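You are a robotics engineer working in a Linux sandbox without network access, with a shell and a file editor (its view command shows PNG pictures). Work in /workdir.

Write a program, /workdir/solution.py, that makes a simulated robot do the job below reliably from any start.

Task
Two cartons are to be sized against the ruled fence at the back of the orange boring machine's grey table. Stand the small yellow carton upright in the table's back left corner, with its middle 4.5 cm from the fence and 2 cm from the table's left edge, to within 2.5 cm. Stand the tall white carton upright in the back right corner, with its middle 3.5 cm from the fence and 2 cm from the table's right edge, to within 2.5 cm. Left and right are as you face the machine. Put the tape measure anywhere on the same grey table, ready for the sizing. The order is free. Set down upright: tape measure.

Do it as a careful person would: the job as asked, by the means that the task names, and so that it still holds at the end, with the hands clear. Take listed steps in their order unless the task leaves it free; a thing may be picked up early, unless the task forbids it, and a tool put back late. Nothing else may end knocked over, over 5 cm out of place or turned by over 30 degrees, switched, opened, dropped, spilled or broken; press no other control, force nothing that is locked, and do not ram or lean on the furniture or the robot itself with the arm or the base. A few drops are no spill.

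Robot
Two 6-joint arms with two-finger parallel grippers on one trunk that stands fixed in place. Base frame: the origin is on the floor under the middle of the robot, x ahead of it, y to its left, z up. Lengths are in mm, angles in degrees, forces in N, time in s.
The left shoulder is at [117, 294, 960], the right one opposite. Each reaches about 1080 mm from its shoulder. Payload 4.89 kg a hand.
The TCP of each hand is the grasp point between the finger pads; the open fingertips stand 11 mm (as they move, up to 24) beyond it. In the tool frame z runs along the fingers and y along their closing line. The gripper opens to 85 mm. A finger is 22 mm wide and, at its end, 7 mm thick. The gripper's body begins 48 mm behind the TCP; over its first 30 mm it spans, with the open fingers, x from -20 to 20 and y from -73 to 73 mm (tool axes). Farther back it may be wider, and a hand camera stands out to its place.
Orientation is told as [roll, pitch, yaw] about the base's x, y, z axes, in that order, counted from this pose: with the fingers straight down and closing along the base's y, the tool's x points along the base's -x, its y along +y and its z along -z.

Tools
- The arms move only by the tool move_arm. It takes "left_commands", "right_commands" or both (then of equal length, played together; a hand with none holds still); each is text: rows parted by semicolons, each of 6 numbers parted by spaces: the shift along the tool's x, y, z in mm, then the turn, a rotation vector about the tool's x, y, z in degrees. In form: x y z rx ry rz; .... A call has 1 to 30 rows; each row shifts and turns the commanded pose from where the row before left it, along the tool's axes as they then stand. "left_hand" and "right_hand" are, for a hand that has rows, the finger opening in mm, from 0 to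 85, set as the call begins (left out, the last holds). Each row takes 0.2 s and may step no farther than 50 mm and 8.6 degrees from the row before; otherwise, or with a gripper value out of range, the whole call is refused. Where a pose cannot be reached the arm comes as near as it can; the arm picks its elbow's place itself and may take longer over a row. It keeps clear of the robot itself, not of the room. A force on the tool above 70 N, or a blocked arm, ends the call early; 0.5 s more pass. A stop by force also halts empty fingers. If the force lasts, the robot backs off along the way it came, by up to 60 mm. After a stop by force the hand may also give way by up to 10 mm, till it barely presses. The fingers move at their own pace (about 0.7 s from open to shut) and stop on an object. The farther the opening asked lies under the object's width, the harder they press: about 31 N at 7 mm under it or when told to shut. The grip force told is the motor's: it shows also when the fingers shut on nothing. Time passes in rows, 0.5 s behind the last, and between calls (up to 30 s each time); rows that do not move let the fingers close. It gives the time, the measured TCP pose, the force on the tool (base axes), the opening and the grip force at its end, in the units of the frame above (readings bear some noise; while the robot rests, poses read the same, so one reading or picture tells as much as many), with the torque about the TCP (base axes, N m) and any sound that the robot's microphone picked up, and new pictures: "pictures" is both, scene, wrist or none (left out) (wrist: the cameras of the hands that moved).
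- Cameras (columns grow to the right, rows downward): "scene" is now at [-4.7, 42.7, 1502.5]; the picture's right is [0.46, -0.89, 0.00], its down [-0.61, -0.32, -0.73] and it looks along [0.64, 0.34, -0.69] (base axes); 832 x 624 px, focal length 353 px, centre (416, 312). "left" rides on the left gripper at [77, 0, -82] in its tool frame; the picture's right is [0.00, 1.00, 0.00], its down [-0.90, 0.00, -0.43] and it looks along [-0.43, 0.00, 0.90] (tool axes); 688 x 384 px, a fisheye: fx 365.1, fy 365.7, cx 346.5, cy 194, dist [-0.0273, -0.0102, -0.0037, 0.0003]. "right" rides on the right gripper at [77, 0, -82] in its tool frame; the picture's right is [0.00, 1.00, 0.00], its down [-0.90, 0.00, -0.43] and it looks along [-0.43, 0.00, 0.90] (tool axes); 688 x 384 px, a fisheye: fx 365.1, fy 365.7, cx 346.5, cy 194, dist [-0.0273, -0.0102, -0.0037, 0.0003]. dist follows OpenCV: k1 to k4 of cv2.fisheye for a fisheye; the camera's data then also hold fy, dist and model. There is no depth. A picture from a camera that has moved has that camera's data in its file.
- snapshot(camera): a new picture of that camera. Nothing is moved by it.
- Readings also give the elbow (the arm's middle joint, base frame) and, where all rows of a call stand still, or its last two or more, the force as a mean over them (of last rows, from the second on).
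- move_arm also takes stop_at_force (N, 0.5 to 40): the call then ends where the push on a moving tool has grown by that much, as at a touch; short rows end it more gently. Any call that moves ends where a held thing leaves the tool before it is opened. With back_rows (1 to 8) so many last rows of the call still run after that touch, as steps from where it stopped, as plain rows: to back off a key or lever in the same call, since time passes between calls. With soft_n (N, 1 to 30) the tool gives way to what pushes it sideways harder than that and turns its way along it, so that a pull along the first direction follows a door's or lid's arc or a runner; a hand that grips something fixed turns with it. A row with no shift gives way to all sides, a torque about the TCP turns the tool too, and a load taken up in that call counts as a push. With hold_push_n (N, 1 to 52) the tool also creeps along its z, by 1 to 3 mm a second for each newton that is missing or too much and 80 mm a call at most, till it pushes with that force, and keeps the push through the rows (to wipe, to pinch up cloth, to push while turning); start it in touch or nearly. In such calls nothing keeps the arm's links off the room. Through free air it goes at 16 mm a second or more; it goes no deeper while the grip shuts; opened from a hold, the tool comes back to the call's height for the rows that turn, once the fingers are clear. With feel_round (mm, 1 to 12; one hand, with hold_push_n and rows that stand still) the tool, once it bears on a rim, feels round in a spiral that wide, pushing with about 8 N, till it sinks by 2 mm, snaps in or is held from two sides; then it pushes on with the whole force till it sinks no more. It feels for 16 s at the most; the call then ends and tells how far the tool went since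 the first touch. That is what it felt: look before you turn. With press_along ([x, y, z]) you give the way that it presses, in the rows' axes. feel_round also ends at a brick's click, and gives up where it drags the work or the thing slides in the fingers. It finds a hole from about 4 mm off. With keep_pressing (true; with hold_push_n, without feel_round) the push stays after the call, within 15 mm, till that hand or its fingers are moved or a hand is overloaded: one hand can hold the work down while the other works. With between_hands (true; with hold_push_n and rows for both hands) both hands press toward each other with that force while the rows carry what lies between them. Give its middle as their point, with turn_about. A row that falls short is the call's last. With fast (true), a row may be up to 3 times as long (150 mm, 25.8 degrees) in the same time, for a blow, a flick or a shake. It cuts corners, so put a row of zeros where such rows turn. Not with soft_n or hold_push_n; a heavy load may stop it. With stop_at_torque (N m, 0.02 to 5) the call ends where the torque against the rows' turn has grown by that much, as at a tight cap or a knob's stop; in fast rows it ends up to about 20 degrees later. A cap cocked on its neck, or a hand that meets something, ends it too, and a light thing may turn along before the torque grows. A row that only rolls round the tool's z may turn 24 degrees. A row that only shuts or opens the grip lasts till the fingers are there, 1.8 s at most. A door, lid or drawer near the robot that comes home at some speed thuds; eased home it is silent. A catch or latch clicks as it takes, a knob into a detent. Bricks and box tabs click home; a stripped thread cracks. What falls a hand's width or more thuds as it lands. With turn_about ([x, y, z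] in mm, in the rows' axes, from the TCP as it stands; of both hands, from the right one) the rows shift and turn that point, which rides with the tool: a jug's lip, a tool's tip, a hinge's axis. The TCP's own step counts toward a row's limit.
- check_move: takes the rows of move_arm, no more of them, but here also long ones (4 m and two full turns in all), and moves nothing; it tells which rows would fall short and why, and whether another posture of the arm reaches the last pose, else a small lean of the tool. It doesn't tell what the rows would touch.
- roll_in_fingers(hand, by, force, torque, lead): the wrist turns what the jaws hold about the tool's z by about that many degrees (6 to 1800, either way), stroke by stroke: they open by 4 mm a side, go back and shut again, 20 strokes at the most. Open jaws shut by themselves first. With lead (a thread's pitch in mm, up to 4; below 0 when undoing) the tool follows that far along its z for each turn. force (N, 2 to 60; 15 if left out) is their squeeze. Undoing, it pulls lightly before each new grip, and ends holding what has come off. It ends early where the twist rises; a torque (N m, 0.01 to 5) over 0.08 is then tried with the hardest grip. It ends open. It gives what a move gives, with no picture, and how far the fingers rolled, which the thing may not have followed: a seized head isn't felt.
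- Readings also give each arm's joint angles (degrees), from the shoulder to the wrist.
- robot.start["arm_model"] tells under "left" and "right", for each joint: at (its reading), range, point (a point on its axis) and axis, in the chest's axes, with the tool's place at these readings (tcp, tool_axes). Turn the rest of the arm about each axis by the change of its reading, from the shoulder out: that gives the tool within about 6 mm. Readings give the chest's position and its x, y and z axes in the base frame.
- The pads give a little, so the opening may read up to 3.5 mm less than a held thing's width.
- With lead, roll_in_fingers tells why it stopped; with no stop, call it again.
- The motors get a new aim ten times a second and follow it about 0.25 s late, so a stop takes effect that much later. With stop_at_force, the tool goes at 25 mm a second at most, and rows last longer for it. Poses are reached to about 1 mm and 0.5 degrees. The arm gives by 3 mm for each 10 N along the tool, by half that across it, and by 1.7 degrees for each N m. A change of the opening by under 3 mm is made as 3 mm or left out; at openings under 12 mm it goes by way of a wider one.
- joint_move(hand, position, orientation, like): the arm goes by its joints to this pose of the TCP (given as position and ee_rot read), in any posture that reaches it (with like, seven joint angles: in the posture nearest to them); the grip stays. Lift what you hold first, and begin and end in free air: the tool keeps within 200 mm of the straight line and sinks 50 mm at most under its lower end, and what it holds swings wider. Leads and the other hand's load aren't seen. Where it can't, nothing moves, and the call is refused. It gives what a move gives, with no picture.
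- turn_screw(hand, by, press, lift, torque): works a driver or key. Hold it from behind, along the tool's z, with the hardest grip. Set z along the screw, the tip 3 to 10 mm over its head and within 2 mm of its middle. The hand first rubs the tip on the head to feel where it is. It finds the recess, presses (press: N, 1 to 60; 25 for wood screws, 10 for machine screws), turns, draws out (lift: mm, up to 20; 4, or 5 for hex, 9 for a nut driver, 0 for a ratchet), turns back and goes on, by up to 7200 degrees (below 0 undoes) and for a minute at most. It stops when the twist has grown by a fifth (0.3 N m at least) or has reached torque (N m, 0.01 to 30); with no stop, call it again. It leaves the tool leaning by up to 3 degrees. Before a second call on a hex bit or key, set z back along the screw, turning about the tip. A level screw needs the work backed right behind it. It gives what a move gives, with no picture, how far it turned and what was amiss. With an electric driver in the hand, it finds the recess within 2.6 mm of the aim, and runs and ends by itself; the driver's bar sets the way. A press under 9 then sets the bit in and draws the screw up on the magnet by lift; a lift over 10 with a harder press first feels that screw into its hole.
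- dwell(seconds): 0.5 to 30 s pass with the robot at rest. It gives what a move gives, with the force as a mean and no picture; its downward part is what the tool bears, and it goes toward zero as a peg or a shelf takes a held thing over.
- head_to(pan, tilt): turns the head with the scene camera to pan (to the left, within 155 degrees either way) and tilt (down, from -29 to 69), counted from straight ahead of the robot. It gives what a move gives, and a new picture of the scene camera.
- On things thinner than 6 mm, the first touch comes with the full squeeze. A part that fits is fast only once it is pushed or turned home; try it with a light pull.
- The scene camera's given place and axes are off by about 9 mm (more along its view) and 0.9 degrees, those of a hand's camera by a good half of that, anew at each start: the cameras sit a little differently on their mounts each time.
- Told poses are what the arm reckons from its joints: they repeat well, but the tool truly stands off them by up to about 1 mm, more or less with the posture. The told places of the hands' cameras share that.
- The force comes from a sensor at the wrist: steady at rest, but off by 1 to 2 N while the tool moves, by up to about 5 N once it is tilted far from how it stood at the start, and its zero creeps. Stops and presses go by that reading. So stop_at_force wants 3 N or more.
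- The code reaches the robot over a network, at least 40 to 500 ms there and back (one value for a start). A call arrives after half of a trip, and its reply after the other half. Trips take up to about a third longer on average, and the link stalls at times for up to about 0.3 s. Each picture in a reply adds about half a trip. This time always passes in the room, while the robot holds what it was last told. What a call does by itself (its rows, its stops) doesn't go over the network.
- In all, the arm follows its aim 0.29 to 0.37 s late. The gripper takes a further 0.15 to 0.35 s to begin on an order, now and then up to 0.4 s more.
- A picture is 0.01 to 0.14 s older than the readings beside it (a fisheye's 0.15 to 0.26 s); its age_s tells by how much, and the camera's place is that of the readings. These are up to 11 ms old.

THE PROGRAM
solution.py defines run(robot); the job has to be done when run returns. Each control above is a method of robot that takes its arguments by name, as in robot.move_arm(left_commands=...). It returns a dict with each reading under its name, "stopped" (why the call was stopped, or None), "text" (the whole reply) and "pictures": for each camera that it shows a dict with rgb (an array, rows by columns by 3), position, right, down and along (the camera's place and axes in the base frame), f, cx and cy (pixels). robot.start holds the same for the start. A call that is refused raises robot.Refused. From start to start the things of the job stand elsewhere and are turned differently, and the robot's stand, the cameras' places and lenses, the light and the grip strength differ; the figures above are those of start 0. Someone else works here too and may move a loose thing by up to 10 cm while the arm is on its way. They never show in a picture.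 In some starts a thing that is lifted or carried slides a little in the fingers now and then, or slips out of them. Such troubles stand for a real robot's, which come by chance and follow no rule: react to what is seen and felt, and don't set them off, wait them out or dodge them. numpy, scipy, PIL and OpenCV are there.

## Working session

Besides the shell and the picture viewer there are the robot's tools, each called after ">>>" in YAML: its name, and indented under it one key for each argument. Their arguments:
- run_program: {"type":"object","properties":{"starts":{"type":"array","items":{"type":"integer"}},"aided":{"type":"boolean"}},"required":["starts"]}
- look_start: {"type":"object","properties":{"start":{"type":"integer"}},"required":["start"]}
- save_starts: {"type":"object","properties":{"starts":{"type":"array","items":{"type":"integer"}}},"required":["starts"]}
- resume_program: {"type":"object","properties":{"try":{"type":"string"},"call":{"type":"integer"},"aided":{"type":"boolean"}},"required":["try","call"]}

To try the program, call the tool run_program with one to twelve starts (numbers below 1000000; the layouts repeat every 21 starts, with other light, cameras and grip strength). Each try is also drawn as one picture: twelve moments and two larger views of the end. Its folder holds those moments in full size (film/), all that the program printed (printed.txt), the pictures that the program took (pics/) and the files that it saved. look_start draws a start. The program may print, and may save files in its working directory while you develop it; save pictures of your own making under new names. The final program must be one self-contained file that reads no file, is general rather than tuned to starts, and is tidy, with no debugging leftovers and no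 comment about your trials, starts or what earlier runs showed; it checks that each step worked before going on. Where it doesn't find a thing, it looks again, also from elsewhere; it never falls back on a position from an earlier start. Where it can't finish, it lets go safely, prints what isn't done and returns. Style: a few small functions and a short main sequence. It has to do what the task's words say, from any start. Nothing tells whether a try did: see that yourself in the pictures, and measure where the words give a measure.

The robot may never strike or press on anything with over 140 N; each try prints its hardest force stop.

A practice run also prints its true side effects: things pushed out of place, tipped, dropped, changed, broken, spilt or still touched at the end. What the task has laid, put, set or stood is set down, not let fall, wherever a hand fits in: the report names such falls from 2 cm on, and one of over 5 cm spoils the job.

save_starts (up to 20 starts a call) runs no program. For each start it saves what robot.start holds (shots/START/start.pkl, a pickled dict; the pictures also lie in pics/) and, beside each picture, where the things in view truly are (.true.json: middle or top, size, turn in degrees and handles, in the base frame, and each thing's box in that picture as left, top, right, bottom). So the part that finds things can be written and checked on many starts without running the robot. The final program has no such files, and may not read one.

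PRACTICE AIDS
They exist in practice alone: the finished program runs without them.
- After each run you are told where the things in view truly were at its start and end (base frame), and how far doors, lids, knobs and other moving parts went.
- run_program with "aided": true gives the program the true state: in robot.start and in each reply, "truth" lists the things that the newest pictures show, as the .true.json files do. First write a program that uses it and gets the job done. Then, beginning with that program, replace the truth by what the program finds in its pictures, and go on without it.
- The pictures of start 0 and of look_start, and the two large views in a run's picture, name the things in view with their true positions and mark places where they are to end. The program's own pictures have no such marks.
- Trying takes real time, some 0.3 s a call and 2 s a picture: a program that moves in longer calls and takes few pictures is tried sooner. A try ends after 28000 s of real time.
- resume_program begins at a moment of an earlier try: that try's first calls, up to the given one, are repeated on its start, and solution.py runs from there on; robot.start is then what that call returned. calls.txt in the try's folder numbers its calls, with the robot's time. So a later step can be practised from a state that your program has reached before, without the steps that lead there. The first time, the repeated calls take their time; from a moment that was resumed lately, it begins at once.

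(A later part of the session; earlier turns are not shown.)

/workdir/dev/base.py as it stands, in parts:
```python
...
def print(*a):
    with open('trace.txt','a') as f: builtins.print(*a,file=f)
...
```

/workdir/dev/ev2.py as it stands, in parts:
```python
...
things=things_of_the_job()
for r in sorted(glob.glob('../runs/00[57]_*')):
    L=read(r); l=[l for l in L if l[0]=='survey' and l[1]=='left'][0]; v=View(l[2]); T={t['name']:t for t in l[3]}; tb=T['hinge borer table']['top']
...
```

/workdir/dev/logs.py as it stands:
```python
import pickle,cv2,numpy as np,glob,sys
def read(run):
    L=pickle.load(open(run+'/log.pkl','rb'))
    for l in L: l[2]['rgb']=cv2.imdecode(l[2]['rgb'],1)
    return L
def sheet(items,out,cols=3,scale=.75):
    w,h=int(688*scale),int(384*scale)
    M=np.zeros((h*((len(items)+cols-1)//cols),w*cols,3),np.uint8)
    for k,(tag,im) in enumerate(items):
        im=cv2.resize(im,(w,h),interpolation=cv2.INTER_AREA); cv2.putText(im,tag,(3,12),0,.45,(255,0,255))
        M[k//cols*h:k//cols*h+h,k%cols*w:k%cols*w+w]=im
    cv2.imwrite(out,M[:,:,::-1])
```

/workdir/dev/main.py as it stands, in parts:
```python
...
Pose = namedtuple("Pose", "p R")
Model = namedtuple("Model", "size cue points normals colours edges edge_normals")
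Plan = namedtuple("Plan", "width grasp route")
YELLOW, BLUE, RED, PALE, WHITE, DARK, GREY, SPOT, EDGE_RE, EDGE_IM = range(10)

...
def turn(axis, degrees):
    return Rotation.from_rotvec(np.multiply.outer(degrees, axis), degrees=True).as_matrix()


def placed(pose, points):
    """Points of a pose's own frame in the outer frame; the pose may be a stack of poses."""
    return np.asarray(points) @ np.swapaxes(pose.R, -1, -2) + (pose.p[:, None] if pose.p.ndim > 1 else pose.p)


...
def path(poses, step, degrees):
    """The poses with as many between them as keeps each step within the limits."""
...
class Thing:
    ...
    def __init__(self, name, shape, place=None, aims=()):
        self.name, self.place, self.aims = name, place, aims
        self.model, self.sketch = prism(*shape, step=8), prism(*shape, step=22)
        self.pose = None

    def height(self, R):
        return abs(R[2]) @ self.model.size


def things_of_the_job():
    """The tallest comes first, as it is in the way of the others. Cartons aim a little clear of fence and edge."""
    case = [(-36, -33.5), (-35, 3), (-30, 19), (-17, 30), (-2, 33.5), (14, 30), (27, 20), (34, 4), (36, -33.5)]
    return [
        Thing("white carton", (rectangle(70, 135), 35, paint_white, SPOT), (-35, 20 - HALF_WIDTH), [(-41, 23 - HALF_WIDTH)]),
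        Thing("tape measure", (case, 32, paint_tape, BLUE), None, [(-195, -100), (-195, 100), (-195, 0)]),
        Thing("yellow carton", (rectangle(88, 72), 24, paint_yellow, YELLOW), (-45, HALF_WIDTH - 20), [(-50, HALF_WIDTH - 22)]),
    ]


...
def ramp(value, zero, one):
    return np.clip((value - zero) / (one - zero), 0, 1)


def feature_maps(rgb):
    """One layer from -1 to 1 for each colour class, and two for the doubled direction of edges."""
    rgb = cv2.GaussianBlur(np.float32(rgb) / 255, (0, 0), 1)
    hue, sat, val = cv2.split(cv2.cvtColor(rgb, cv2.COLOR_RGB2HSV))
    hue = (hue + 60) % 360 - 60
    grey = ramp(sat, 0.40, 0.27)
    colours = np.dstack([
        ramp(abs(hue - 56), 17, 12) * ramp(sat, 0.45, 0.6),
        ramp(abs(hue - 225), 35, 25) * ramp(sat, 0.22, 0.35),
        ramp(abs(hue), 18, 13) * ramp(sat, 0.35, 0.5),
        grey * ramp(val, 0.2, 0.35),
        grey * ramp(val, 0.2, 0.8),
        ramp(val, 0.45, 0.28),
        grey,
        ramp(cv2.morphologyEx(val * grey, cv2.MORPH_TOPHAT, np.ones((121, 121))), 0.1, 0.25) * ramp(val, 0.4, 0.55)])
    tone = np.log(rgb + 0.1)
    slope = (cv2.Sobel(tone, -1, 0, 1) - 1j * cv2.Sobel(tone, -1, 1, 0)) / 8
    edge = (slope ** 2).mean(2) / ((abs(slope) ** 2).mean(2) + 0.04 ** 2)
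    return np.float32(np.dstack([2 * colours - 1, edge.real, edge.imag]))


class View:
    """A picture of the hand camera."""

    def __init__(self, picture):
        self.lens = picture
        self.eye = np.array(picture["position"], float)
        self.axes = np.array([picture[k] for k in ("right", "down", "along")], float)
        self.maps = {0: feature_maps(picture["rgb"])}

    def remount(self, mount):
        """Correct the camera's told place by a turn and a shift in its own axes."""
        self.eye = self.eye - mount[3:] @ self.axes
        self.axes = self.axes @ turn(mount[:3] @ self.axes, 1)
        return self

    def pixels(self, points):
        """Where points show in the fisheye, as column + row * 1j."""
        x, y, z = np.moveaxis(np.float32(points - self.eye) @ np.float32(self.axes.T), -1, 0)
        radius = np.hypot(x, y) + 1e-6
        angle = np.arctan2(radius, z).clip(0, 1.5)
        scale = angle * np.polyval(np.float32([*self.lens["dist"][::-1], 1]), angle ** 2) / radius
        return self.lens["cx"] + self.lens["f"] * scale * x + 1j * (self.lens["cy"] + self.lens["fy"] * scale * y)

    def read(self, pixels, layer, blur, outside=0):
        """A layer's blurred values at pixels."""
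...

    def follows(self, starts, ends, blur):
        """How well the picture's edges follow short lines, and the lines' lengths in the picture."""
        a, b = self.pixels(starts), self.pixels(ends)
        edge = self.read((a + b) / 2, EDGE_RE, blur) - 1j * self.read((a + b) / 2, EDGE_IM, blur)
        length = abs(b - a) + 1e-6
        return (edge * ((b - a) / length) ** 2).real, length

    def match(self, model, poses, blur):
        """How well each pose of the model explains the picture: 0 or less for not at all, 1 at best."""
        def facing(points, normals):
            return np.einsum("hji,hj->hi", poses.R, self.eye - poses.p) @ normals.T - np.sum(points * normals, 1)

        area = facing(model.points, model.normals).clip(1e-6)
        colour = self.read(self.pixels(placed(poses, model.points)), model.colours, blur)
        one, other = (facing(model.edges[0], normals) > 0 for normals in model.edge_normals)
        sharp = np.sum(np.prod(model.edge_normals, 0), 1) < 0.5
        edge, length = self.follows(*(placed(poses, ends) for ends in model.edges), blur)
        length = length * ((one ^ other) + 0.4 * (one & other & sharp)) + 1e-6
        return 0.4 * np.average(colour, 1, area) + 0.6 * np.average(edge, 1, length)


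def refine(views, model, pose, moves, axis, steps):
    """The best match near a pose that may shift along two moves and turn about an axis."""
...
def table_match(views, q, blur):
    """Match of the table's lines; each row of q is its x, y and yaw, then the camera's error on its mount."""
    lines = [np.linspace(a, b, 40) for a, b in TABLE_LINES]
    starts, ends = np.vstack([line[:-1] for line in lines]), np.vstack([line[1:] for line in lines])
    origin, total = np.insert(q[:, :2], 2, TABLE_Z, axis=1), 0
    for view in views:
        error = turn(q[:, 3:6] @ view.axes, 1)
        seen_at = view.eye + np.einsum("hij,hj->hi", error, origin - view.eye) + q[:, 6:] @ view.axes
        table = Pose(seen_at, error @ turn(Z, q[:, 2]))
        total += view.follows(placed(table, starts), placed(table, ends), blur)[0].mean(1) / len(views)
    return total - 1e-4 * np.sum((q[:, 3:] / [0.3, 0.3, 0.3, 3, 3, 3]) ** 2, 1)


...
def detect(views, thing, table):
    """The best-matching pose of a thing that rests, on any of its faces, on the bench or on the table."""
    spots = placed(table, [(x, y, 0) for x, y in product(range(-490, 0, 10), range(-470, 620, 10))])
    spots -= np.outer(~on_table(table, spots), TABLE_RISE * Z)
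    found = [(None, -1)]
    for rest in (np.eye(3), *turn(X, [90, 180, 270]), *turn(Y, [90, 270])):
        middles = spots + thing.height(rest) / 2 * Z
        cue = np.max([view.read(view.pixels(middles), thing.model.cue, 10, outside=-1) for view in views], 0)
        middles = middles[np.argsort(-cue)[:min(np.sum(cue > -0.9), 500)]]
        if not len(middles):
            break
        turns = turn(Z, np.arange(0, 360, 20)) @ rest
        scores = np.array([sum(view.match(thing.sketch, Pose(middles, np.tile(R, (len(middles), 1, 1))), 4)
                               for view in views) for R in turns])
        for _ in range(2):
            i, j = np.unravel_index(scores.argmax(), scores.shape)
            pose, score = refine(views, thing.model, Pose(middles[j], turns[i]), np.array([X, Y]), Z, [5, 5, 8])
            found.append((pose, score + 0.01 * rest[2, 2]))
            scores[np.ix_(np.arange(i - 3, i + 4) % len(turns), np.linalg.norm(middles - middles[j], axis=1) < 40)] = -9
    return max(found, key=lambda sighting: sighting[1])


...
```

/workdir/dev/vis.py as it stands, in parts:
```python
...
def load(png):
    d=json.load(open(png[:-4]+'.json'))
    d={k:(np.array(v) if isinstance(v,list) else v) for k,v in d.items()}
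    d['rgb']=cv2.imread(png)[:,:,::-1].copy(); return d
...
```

View /tmp/a.png

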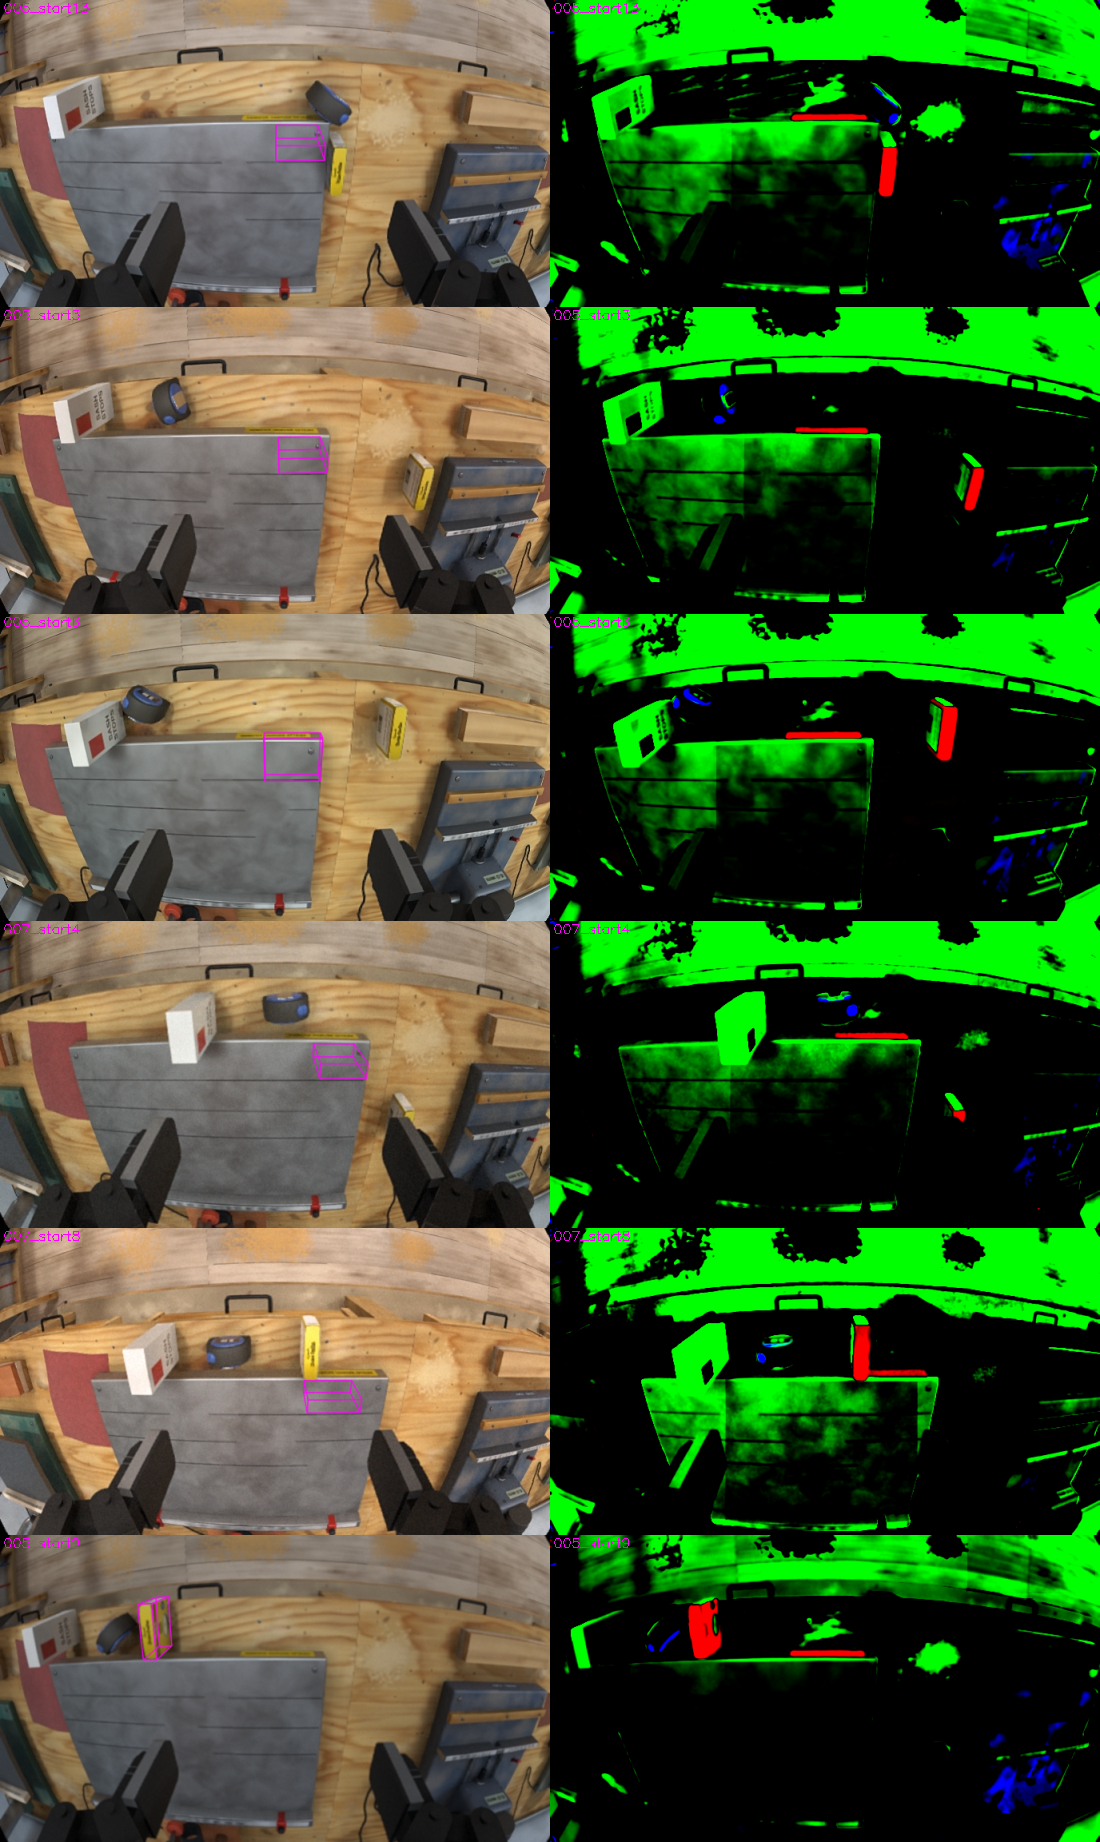

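```bash
cd /workdir/dev; cat > ev4.py <<'E'
from main import *; from logs import read,sheet; import glob,time
np.set_printoptions(precision=2,suppress=True,linewidth=220)
for r in sorted(glob.glob('../runs/00[457]_*')):
    L=[l for l in read(r) if 'dist' in l[2] and l[1]=='left']; out=[]
    tb=[t for l in L for t in l[3] if t['name']=='hinge borer table'][0]['top']
    P=np.array([(tb[0]+125+x,tb[1]+y,900) for x in range(-350,-20,10) for y in range(-270,270,10)])
    for l in L:
        if not any(k in l[0] for k in('survey','top','c1','c2','c3','table')): continue
        v=View(l[2]); px=v.pixels(P); ok=(px.real>0)&(px.real<687)&(px.imag>0)&(px.imag<250)
        if ok.sum()<100: continue
        c=np.median(l[2]['rgb'][px.imag[ok].astype(int),px.real[ok].astype(int)],0); out.append('%s|%d'%(c.astype(int),np.median(l[2]['rgb'].max(2))))
    print(r[-7:],*out)
E
python3 ev4.py; python3 - <<'E'
import sys; sys.path.insert(0,'/workdir/dev')
from logs import read
L=read('/workdir/runs/005_start9'); print([l[0] for l in L]); print(L[3][3]); print({k:v for k,v in L[3][2].items() if k!='rgb'})
E
```

```text
_start0 [111 111 108]|129 [104 104 101]|107 [87 87 84]|103 [104 104 102]|119 [103 104 101]|131
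_start1 [106 105 104]|126 [107 106 105]|111 [102 101 101]|116 [105 105 105]|118 [96 96 95]|117
start13 [114 116 121]|137 [110 112 118]|117 [ 95  97 102]|113 [ 97  99 104]|123 [107 109 114]|119
_start2 [101 108 117]|126 [102 110 119]|117 [ 92  99 107]|111 [ 94 101 109]|118 [103 110 119]|145
_start3 [119 114 112]|141 [127 122 119]|131 [105 102 100]|119 [118 113 112]|138 [115 110 108]|128
_start5 [120 114 111]|137 [127 121 118]|132 [112 107 104]|128 [118 113 110]|129 [114 110 107]|147
_start6 [116 119 117]|137 [125 129 127]|131 [119 123 120]|130 [115 119 116]|133 [109 113 110]|157
_start8 [134 127 124]|165 [135 129 125]|143 [142 136 133]|153 [130 124 120]|140 [130 123 119]|157
_start9 [86 89 93]|105 [81 84 87]|92 [81 83 87]|99 [84 86 90]|97 [81 84 87]|96
start12 [106 104 103]|120 [104 100 100]|111 [116 114 113]|123 [104 102 101]|115 [104 101 101]|128 [102  96  95]|139 [104 102 100]|143
start15 [ 99 104 105]|117 [107 110 112]|118 [107 112 114]|116 [100 103 105]|115 [93 97 99]|114 [100 105 106]|136
start17 [ 96 110 114]|119 [ 87  98 102]|107 [105 120 125]|127 [ 87  99 103]|108 [ 88 102 107]|114 [ 89 102 105]|117 [79 91 94]|101
start19 [105 104 103]|120 [119 116 115]|127 [110 110 110]|115 [112 111 112]|122 [101 100 100]|146
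_start4 [110 110 108]|127 [103 101  99]|105 [115 116 114]|122 [114 113 112]|123 [106 106 106]|131 [99 99 98]|112
_start8 [134 127 124]|161 [135 126 123]|143 [129 123 120]|135 [135 128 124]|147 [131 126 123]|163
['start', 'start', 'start', 'survey', 'survey', 'table', 'white top', 'white pre', 'white at', 'white grip', 'white lifted', 'white carried', 'white carried', 'white down', 'white open', 'white back', 'white after', 'tape top', 'tape pre', 'tape at', 'tape grip', 'tape lifted', 'tape carried', 'tape carried', 'tape down', 'tape open', 'tape back', 'tape after', 'yellow top', 'yellow pre', 'yellow at', 'yellow grip', 'yellow lifted', 'yellow carried', 'yellow carried', 'yellow down', 'yellow open', 'yellow back', 'yellow after', 'end']
[{'name': 'bouillon box', 'centre': [620.0, 253.0, 896.0], 'size': [88.0, 24.0, 72.0], 'yaw': 180.0, 'tilt': 0, 'foot_top_z': [860.0, 932.0]}, {'name': 'hinge borer table', 'top': [910.0, 250.0, 900.0], 'size': [520.0, 236.0], 'yaw': -90.0}, {'name': 'sash stop box', 'centre': [610.0, 34.0, 927.0], 'size': [70.0, 35.0, 135.0], 'yaw': 180.0, 'tilt': 0, 'foot_top_z': [860.0, 995.0]}, {'name': 'tape measure', 'centre': [630.0, 165.0, 893.0], 'size': [72.0, 32.0, 67.0], 'yaw': -49.0, 'tilt': 1, 'foot_top_z': [860.0, 927.0]}, {'name': 'cherry cleat', 'centre': [675.0, -410.0, 907.0], 'size': [260.0, 80.0, 19.0], 'yaw': -86.0, 'tilt': 0, 'foot_top_z': [898.0, 917.0]}, {'name': 'maple cleat', 'centre': [675.0, -410.0, 888.0], 'size': [260.0, 80.0, 19.0], 'yaw': -88.0, 'tilt': 0, 'foot_top_z': [879.0, 898.0]}, {'name': 'drill press power switch', 'centre': [849.0, -395.0, 1262.0], 'handles': [[843.0, -395.0, 1260.0]], 'moves': 'turns', 'axis': [0.0, 1.0, 0.0], 'pivot': [865.0, -395.0, 1270.0], 'now': -0.0, 'shut_open': [0.0, 50.0]}, {'name':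 'hinge borer power switch', 'centre': [909.0, 200.0, 1167.0], 'handles': [[903.0, 200.0, 1165.0]], 'moves': 'turns', 'axis': [0.0, 1.0, 0.0], 'pivot': [925.0, 200.0, 1175.0], 'now': -0.0, 'shut_open': [0.0, 50.0]}, {'name': 'oak cleat', 'centre': [675.0, -410.0, 869.0], 'size': [260.0, 80.0, 19.0], 'yaw': -90.0, 'tilt': 0, 'foot_top_z': [860.0, 879.0]}, {'name': 'hinge borer quill', 'centre': [985.0, 250.0, 1140.0], 'moves': 'slides', 'axis': [0.0, 0.0, -1.0], 'now': -0.0, 'shut_open': [0.0, 92.0]}]
{'position': array([ 522.8,  449.6, 1331.5]), 'right': array([2.e-04, 1.e+00, 1.e-04]), 'down': array([ 9.027e-01, -3.000e-04,  4.303e-01]), 'along': array([ 0.4303,  0.    , -0.9027]), 'f': 365.1, 'cx': 346.5, 'cy': 194.0, 'fy': 365.7, 'dist': array([-0.0273, -0.0102, -0.0037,  0.0003]), 'model': 'fisheye', 'age_s': 0.201}
```

```bash
cd /workdir; sed -n 305,335p dev/main.py
```

```text
# ---------------------------------------------------------------- the arm

def rows(poses):
    """The steps from each pose to the next, in the tool's own axes, as the arm takes them."""
    steps = [compose(inverse(a), b) for a, b in zip(poses, poses[1:])]
    numbers = [(*step.p, *Rotation.from_matrix(step.R).as_rotvec(degrees=True)) for step in steps]
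    return "; ".join(" ".join(f"{n:.3f}" for n in row) for row in numbers)


class Arm:
    """One arm with its gripper and hand camera."""

    def __init__(self, robot, side):
        self.robot, self.side = robot, side
        self.state, self.mount = robot.start, np.zeros(6)

    @property
    def pose(self):
        R = Rotation.from_euler("xyz", self.state[f"{self.side}_ee_rot"], degrees=True).as_matrix()
        return Pose(np.array(self.state[f"{self.side}_position"], float), R @ DOWN)

    def move(self, *poses, step=45, **options):
        """Go through the poses and settle at the last; False if the arm was stopped on the way."""
        steps = path([self.pose, *poses, poses[-1]], step, 8)
        for i in range(0, len(steps) - 1, 30):
            self.state = self.robot.move_arm(**{f"{self.side}_commands": rows(steps[i:i + 31])}, **options)
            if self.state["stopped"]:
                return False
        return True
```

```bash
cd /workdir/dev; python3 - <<'E'
import re
s=open('main.py').read()
s=s.replace('''def feature_maps(rgb):
    """One layer from -1 to 1 for each colour class, and two for the doubled direction of edges."""
    rgb = cv2.GaussianBlur(np.float32(rgb) / 255, (0, 0), 1)
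''','''def feature_maps(rgb):
    """One layer from -1 to 1 for each colour class, and two for the doubled direction of edges."""
    rgb = cv2.GaussianBlur(np.float32(rgb), (0, 0), 1)
''')
s=s.replace('''    def __init__(self, picture):
        self.lens = picture
        self.eye = np.array(picture["position"], float)
        self.axes = np.array([picture[k] for k in ("right", "down", "along")], float)
        self.maps = {0: feature_maps(picture["rgb"])}

    def remount(self, mount):
        """Correct the camera's told place by a turn and a shift in its own axes."""
        self.eye = self.eye - mount[3:] @ self.axes
        self.axes = self.axes @ turn(mount[:3] @ self.axes, 1)
        return self
''','''    def __init__(self, picture, camera):
        """The camera's told place is corrected by a turn and a shift in its own axes, its colours by their gains."""
        axes = np.array([picture[k] for k in ("right", "down", "along")], float)
        self.eye, self.axes = picture["position"] - camera.mount[3:] @ axes, axes @ turn(camera.mount[:3] @ axes, 1)
        self.picture, self.maps = picture, {0: feature_maps(picture["rgb"] * camera.gains)}
''')
s=s.replace('self.lens[','self.picture[')
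s=s.replace('Plan = namedtuple(','Camera = namedtuple("Camera", "mount gains")\nPlan = namedtuple(')
open('main.py','w').write(s)
E
cat > bench.py <<'E'
import sys; from main import *; import main; from logs import read,sheet; import glob,time,pickle
from multiprocessing import Pool
np.set_printoptions(precision=1,suppress=True,linewidth=220)
N={'white carton':'sash stop box','yellow carton':'bouillon box','tape measure':'tape measure'}
things=things_of_the_job()
def draw(im,v,model,pose,col):
    a,b=(v.pixels(placed(pose,e)) for e in model.edges)
    for p,q in zip(a,b): cv2.line(im,(int(p.real*8),int(p.imag*8)),(int(q.real*8),int(q.imag*8)),col,1,cv2.LINE_AA,3)
def setup(r):
    L=[l for l in read(r) if 'dist' in l[2] and l[1]=='left']
    tb=[t for l in L for t in l[3] if t['name']=='hinge borer table'][0]['top']
    table=Pose(np.array([tb[0]+125,tb[1],900]),np.eye(3))
    l=[l for l in L if l[0]=='survey'][0]; v=View(l[2],Camera(np.zeros(6),1/255))
    px=v.pixels(placed(table,[(x,y,0) for x in range(-350,-150,10) for y in range(-270,270,10)]))
    g=0.45/np.median(l[2]['rgb'][px.imag.astype(int).clip(0,383),px.real.astype(int).clip(0,687)],0)
    return L,table,Camera(np.zeros(6),g)
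def one(r):
    L,table,cam=setup(r); res=[]
    for i,l in enumerate(L):
        if not any(k in l[0] for k in('survey','top','c1','c3','table','after','end')): continue
        v=View(l[2],cam); T={t['name']:t for t in l[3]}
        for t in things:
            p,s=detect([v],t,table); tt=T.get(N[t.name]); ts=None; ok=False
            if tt:
                tp=Pose(np.array(tt['centre'],float),turn(Z,tt['yaw'])); q,ts=refine([v],t.model,tp,np.array([X,Y]),Z,[5,5,3])
                ok=p is not None and np.linalg.norm(p.p-tp.p)<22 and p.R[2,2]>.9
                px=v.pixels(tp.p); vis=30<px.real<660 and 20<px.imag<240
            else: vis=False
            res.append((r,i,l[0],t.name,vis,ok,s,ts,p and tuple(p),tt and p is not None and np.linalg.norm(p.p-tp.p)))
    return res
if __name__=='__main__':
    cv2.setNumThreads(1)
    with Pool(2) as P: res=sum(P.map(one,sorted(glob.glob('../runs/00[457]_*'))),[])
    pickle.dump(res,open('/tmp/res.pkl','wb'))
    for t in things:
        R=[x for x in res if x[3]==t.name]
        good=np.array([x[6] for x in R if x[4] and x[5]]); bad=sorted([x for x in R if not x[5]],key=lambda x:-x[6])
        print(t.name,'vis',sum(x[4] for x in R),'ok',len(good),'pcts',(np.percentile(good,[0,5,25,50,90])*100).round())
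        print('   false near',[(x[0][-7:],x[1],'%.2f'%x[6],x[7] and '%.2f'%x[7]) for x in bad if x[9] and x[9]<50][:8])
        print('   false far ',[(x[0][-7:],x[1],'%.2f'%x[6]) for x in bad if not(x[9] and x[9]<50)][:8])
        print('   missed    ',[(x[0][-7:],x[1],'%.2f'%x[6],'%.2f'%x[7]) for x in bad if x[4]][:12])
E
export OMP_NUM_THREADS=1 OPENBLAS_NUM_THREADS=1; time python3 bench.py
```

```text
white carton vis 55 ok 41 pcts [48. 51. 63. 73. 91.]
   false near []
   false far  [('start13', 33, '0.71'), ('_start6', 33, '0.68'), ('_start3', 33, '0.65'), ('_start0', 33, '0.65'), ('_start2', 33, '0.63'), ('start19', 3, '0.63'), ('start15', 3, '0.62'), ('_start8', 1, '0.62')]
   missed     [('start19', 3, '0.63', '0.47'), ('start15', 3, '0.62', '0.44'), ('_start4', 3, '0.61', '0.59'), ('start15', 1, '0.60', '0.65'), ('start19', 1, '0.59', '0.61'), ('start12', 1, '0.59', '0.68'), ('_start4', 1, '0.58', '0.71'), ('_start8', 3, '0.56', '0.59'), ('start12', 3, '0.55', '0.46'), ('start17', 1, '0.54', '0.60'), ('start17', 3, '0.52', '0.54'), ('_start0', 1, '0.44', '0.59')]
tape measure vis 72 ok 65 pcts [47. 53. 59. 66. 79.]
   false near [('_start3', 23, '0.72', '0.67'), ('_start0', 23, '0.70', '0.59'), ('_start9', 3, '0.56', '0.67'), ('_start0', 2, '0.51', '0.29'), ('_start5', 2, '0.48', '0.47'), ('start19', 3, '0.44', '0.45'), ('_start9', 2, '0.43', '0.27'), ('start19', 7, '0.42', '0.58')]
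   false far  [('start15', 8, '0.62'), ('start17', 8, '0.61'), ('_start3', 1, '0.56'), ('start12', 8, '0.55'), ('start17', 3, '0.52'), ('start15', 6, '0.51'), ('start17', 6, '0.50'), ('_start4', 8, '0.50')]
   missed     [('start15', 8, '0.62', '0.53'), ('start17', 8, '0.61', '0.62'), ('_start9', 3, '0.56', '0.67'), ('_start3', 1, '0.56', '0.59'), ('start12', 8, '0.55', '0.55'), ('start19', 3, '0.44', '0.45'), ('start19', 7, '0.42', '0.58')]
yellow carton vis 63 ok 47 pcts [37. 49. 55. 61. 76.]
   false near [('_start0', 3, '0.52', '0.45'), ('_start8', 1, '0.44', '0.02')]
   false far  [('_start1', 33, '0.77'), ('_start0', 1, '0.75'), ('_start6', 33, '0.74'), ('_start9', 33, '0.74'), ('_start3', 33, '0.71'), ('_start2', 33, '0.71'), ('_start0', 33, '0.71'), ('start13', 33, '0.70')]
   missed     [('_start0', 1, '0.75', '0.67'), ('_start5', 3, '0.60', '0.48'), ('start15', 7, '0.58', '0.41'), ('_start3', 1, '0.56', '0.51'), ('_start6', 1, '0.56', '0.50'), ('_start8', 13, '0.55', '0.46'), ('_start5', 1, '0.54', '0.52'), ('start15', 0, '0.53', '0.49'), ('_start8', 6, '0.52', '0.46'), ('_start8', 2, '0.52', '0.41'), ('_start2', 1, '0.50', '0.37'), ('_start8', 3, '0.50', '0.46')]
real	1m38.200s
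user	3m6.960s
sys	0m1.273s
```

```bash
cd /workdir/dev; cat > show.py <<'E'
from bench import *
res=pickle.load(open('/tmp/res.pkl','rb')); items=[]; cache={}
n=int(sys.argv[1]) if len(sys.argv)>1 else 6
for t in things:
    bad=sorted([x for x in res if x[3]==t.name and not x[5] and x[8]],key=lambda x:-x[6]); seen=[]; k=0
    for x in bad:
        key=(x[2],tuple((x[8][0]/60).round()))
        if key in seen: continue
        seen.append(key)
        if x[0] not in cache: cache[x[0]]=setup(x[0])
        L,table,cam=cache[x[0]]; l=L[x[1]]; im=l[2]['rgb'].copy(); draw(im,View(l[2],cam),t.model,Pose(*x[8]),(255,0,255))
        items.append(('%s %s %s %.2f'%(x[0][-7:],x[2],t.name,x[6]),im)); k+=1
        if k==n: break
sheet(items,'/tmp/a.png',3,.7)
E
python3 show.py 6
```

```text
(no output)
```

View /tmp/a.png

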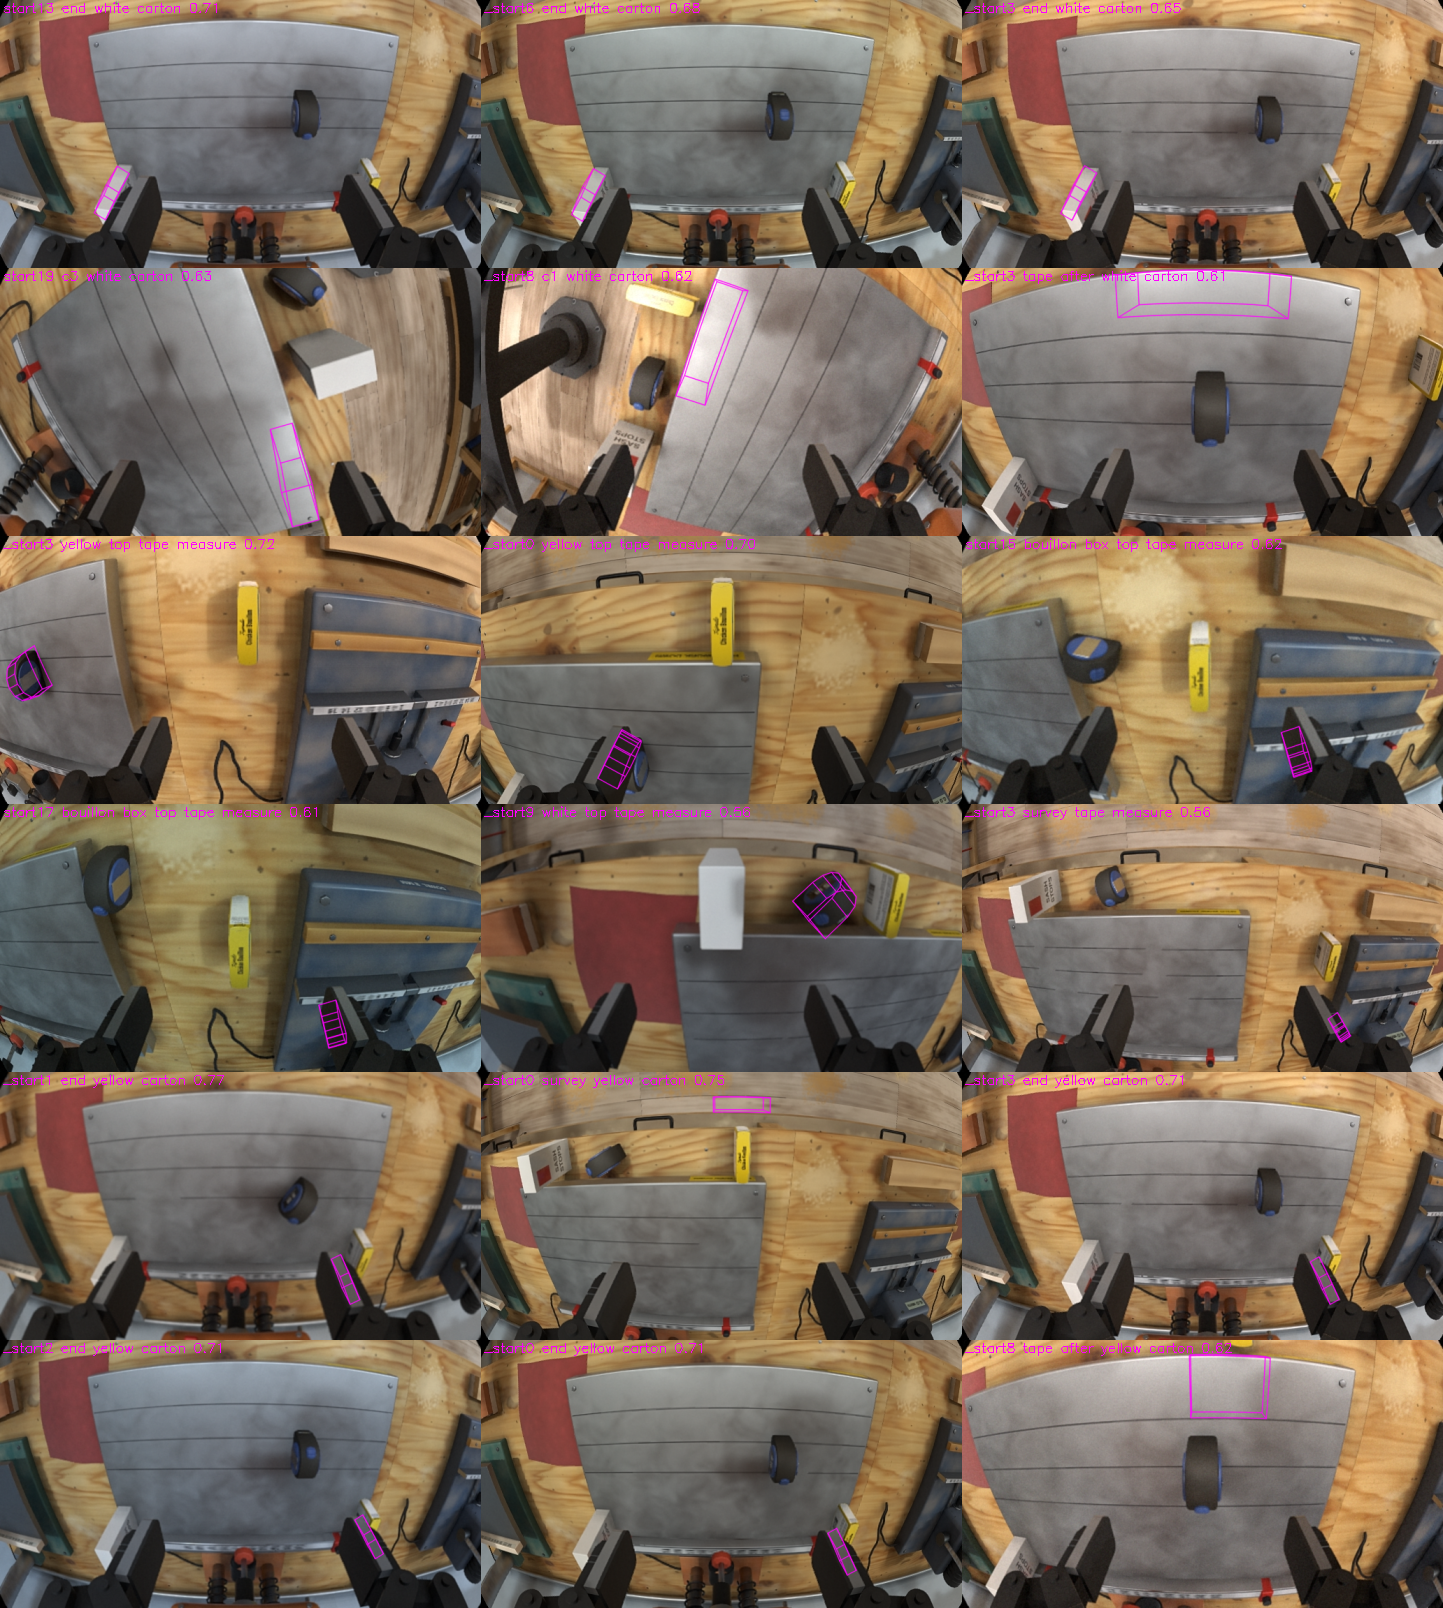

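```bash
cd /workdir/dev; cat > fm.py <<'E'
from bench import *
ims=[];cs=[]
for r in sorted(glob.glob('../runs/00[57]_*')):
    for l in read(r):
        if 'dist' in l[2] and l[1]=='left' and any(k in l[0] for k in('survey','top','c1','c2','c3','table','end')): ims.append(l[2]['rgb']); cs.append((l[2]['f'],l[2]['cx'],l[2]['cy']))
print(np.min(cs,0),np.max(cs,0))
m=np.percentile(np.array(ims).max(3),75,axis=0).astype(np.uint8)
im=cv2.cvtColor(cv2.resize(m,None,fx=1.5,fy=1.5),cv2.COLOR_GRAY2BGR)
for x in range(0,688,50): cv2.putText(im,str(x),(int(x*1.5),340),0,.4,(0,0,255)); cv2.line(im,(int(x*1.5),345),(int(x*1.5),576),(0,0,255))
for y in range(250,384,50): cv2.line(im,(0,int(y*1.5)),(1032,int(y*1.5)),(0,255,0))
cv2.imwrite('/tmp/a.png',im[320:])
E
python3 fm.py
```

```text
[365.1 346.5 194. ] [365.1 346.5 194. ]
```

View /tmp/a.png

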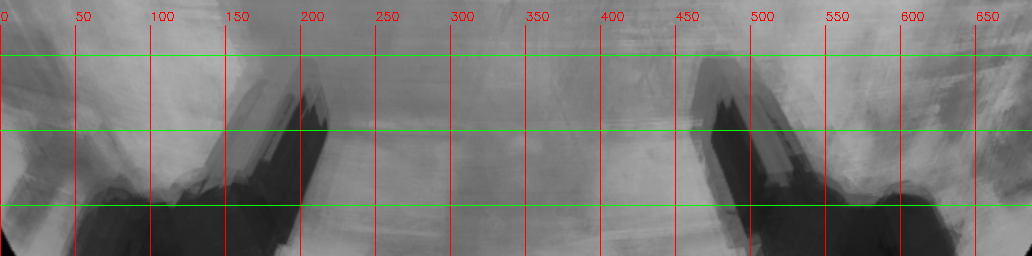

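```bash
cd /workdir/dev; python3 - <<'E'
s=open('main.py').read()
a=s.index('def feature_maps'); b=s.index('class View')
s=s[:a]+'''def edge_map(rgb):
    """The doubled direction of the edge at each pixel, as a complex number that nears length 1 at a strong edge."""
    tone = np.log(rgb + 0.1)
    slope = (cv2.Sobel(tone, -1, 0, 1) - 1j * cv2.Sobel(tone, -1, 1, 0)) / 8
    return (slope ** 2).mean(2) / ((abs(slope) ** 2).mean(2) + 0.035 ** 2)


def feature_maps(rgb, gains):
    """Layers from -1 to 1 for the colour classes, for all edges, and for those that are no thin lines; 0 on the fingers."""
    fine, coarse = (cv2.GaussianBlur(np.float32(image * gains), (0, 0), 1) for image in (rgb, cv2.medianBlur(rgb, 9)))
    hue, sat, val = cv2.split(cv2.cvtColor(fine, cv2.COLOR_RGB2HSV))
    hue = (hue + 60) % 360 - 60
    grey = ramp(sat, 0.40, 0.27)
    colours = np.dstack([
        ramp(abs(hue - 56), 16, 11) * ramp(sat, 0.45, 0.6),
        ramp(abs(hue - 225), 35, 25) * ramp(sat, 0.22, 0.35),
        ramp(abs(hue), 18, 13) * ramp(sat, 0.35, 0.5),
        grey * ramp(val, 0.2, 0.35),
        grey * ramp(val, 0.2, 0.8),
        ramp(val, 0.42, 0.28),
        grey,
        grey * ramp(val, 0.55, 0.7)])
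    lines, steps = edge_map(fine), edge_map(coarse)
    clear = cv2.fillPoly(np.ones_like(val), [np.int32(FINGER * [side, 1] + [340, 0]) for side in (-1, 1)], 0)
    return np.float32(np.dstack([2 * colours - 1, lines.real, lines.imag, steps.real, steps.imag]) * clear[..., None])


'''+s[b:]
s=s.replace('feature_maps(picture["rgb"] * camera.gains)','feature_maps(picture["rgb"], camera.gains)')
s=s.replace('''YELLOW, BLUE, RED, PALE, WHITE, DARK, GREY, SPOT, EDGE_RE, EDGE_IM = range(10)''','''YELLOW, BLUE, RED, PALE, WHITE, DARK, GREY, BRIGHT, LINES, _, STEPS, _ = range(12)
FINGER = np.array([(112, 240), (160, 240), (215, 325), (300, 335), (348, 384), (145, 384), (112, 305)])''')
s=s.replace('paint_white, SPOT','paint_white, BRIGHT')
s=s.replace('def follows(self, starts, ends, blur):','def follows(self, starts, ends, layer, blur):')
s=s.replace('self.read((a + b) / 2, EDGE_RE, blur) - 1j * self.read((a + b) / 2, EDGE_IM, blur)','self.read((a + b) / 2, layer, blur) - 1j * self.read((a + b) / 2, layer + 1, blur)')
s=s.replace('for ends in model.edges), blur)','for ends in model.edges), STEPS, blur)')
s=s.replace('placed(table, ends), blur)','placed(table, ends), LINES, blur)')
s=s.replace('area = facing(model.points, model.normals).clip(1e-6)','area = facing(model.points, model.normals).clip(1e-6) * np.where(model.colours <= RED, 3, 1)')
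s=s.replace('''        cue = np.max([view.read(view.pixels(middles), thing.model.cue, 10, outside=-1) for view in views], 0)
''','''        cue = np.max([view.read(view.pixels(middles + up * thing.height(rest) * Z), thing.model.cue, 10, outside=-1)
                      for view, up in product(views, (0, 0.5))], 0)
''')
open('main.py','w').write(s)
E
export OMP_NUM_THREADS=1 OPENBLAS_NUM_THREADS=1; time python3 bench.py; python3 show.py 6
```

```text
white carton vis 55 ok 42 pcts [25. 51. 60. 70. 92.]
   false near []
   false far  [('start19', 3, '0.63'), ('_start8', 1, '0.62'), ('start19', 1, '0.62'), ('start15', 3, '0.61'), ('start15', 1, '0.60'), ('_start3', 22, '0.60'), ('_start4', 3, '0.59'), ('start12', 1, '0.58')]
   missed     [('start19', 3, '0.63', '0.45'), ('start19', 1, '0.62', '0.41'), ('start15', 3, '0.61', '0.42'), ('start15', 1, '0.60', '0.62'), ('_start4', 3, '0.59', '0.44'), ('start12', 1, '0.58', '0.59'), ('_start4', 1, '0.57', '0.67'), ('start12', 3, '0.57', '0.34'), ('_start8', 3, '0.54', '0.56'), ('start17', 1, '0.54', '0.55'), ('start17', 3, '0.52', '0.46'), ('_start9', 1, '0.49', '0.52')]
tape measure vis 72 ok 21 pcts [23. 47. 65. 69. 77.]
   false near [('_start6', 3, '0.69', '0.68'), ('_start8', 2, '0.45', '0.46'), ('_start0', 23, '0.44', '0.27'), ('_start6', 23, '0.36', '0.79'), ('_start6', 32, '0.35', '0.45'), ('_start9', 22, '0.34', '0.15'), ('start12', 3, '0.33', '0.13'), ('start19', 1, '0.09', '0.08')]
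   false far  [('_start3', 2, '0.52'), ('_start0', 2, '0.47'), ('start13', 32, '0.46'), ('_start4', 0, '0.46'), ('start13', 1, '0.46'), ('start17', 3, '0.44'), ('_start3', 13, '0.43'), ('_start3', 1, '0.43')]
   missed     [('_start6', 3, '0.69', '0.68'), ('_start4', 0, '0.46', '0.52'), ('start13', 1, '0.46', '0.66'), ('_start8', 2, '0.45', '0.46'), ('_start3', 13, '0.43', '0.60'), ('_start3', 1, '0.43', '0.49'), ('_start5', 1, '0.43', '0.51'), ('_start2', 1, '0.42', '0.56'), ('_start8', 33, '0.37', '0.61'), ('_start0', 3, '0.37', '0.59'), ('_start4', 1, '0.36', '0.42'), ('start12', 0, '0.34', '0.69')]
yellow carton vis 63 ok 58 pcts [34. 43. 47. 53. 71.]
   false near []
   false far  [('_start0', 22, '0.70'), ('_start3', 22, '0.68'), ('_start2', 22, '0.68'), ('_start1', 33, '0.63'), ('_start5', 33, '0.62'), ('_start9', 33, '0.54'), ('_start1', 22, '0.51'), ('_start4', 3, '0.49')]
   missed     [('start12', 7, '0.40', '0.22'), ('_start5', 22, '0.36', '0.31'), ('_start8', 1, '0.33', '-0.04'), ('_start2', 13, '0.33', '0.50'), ('start12', 6, '0.26', '0.51')]
real	2m16.157s
user	4m13.795s
sys	0m1.325s
```

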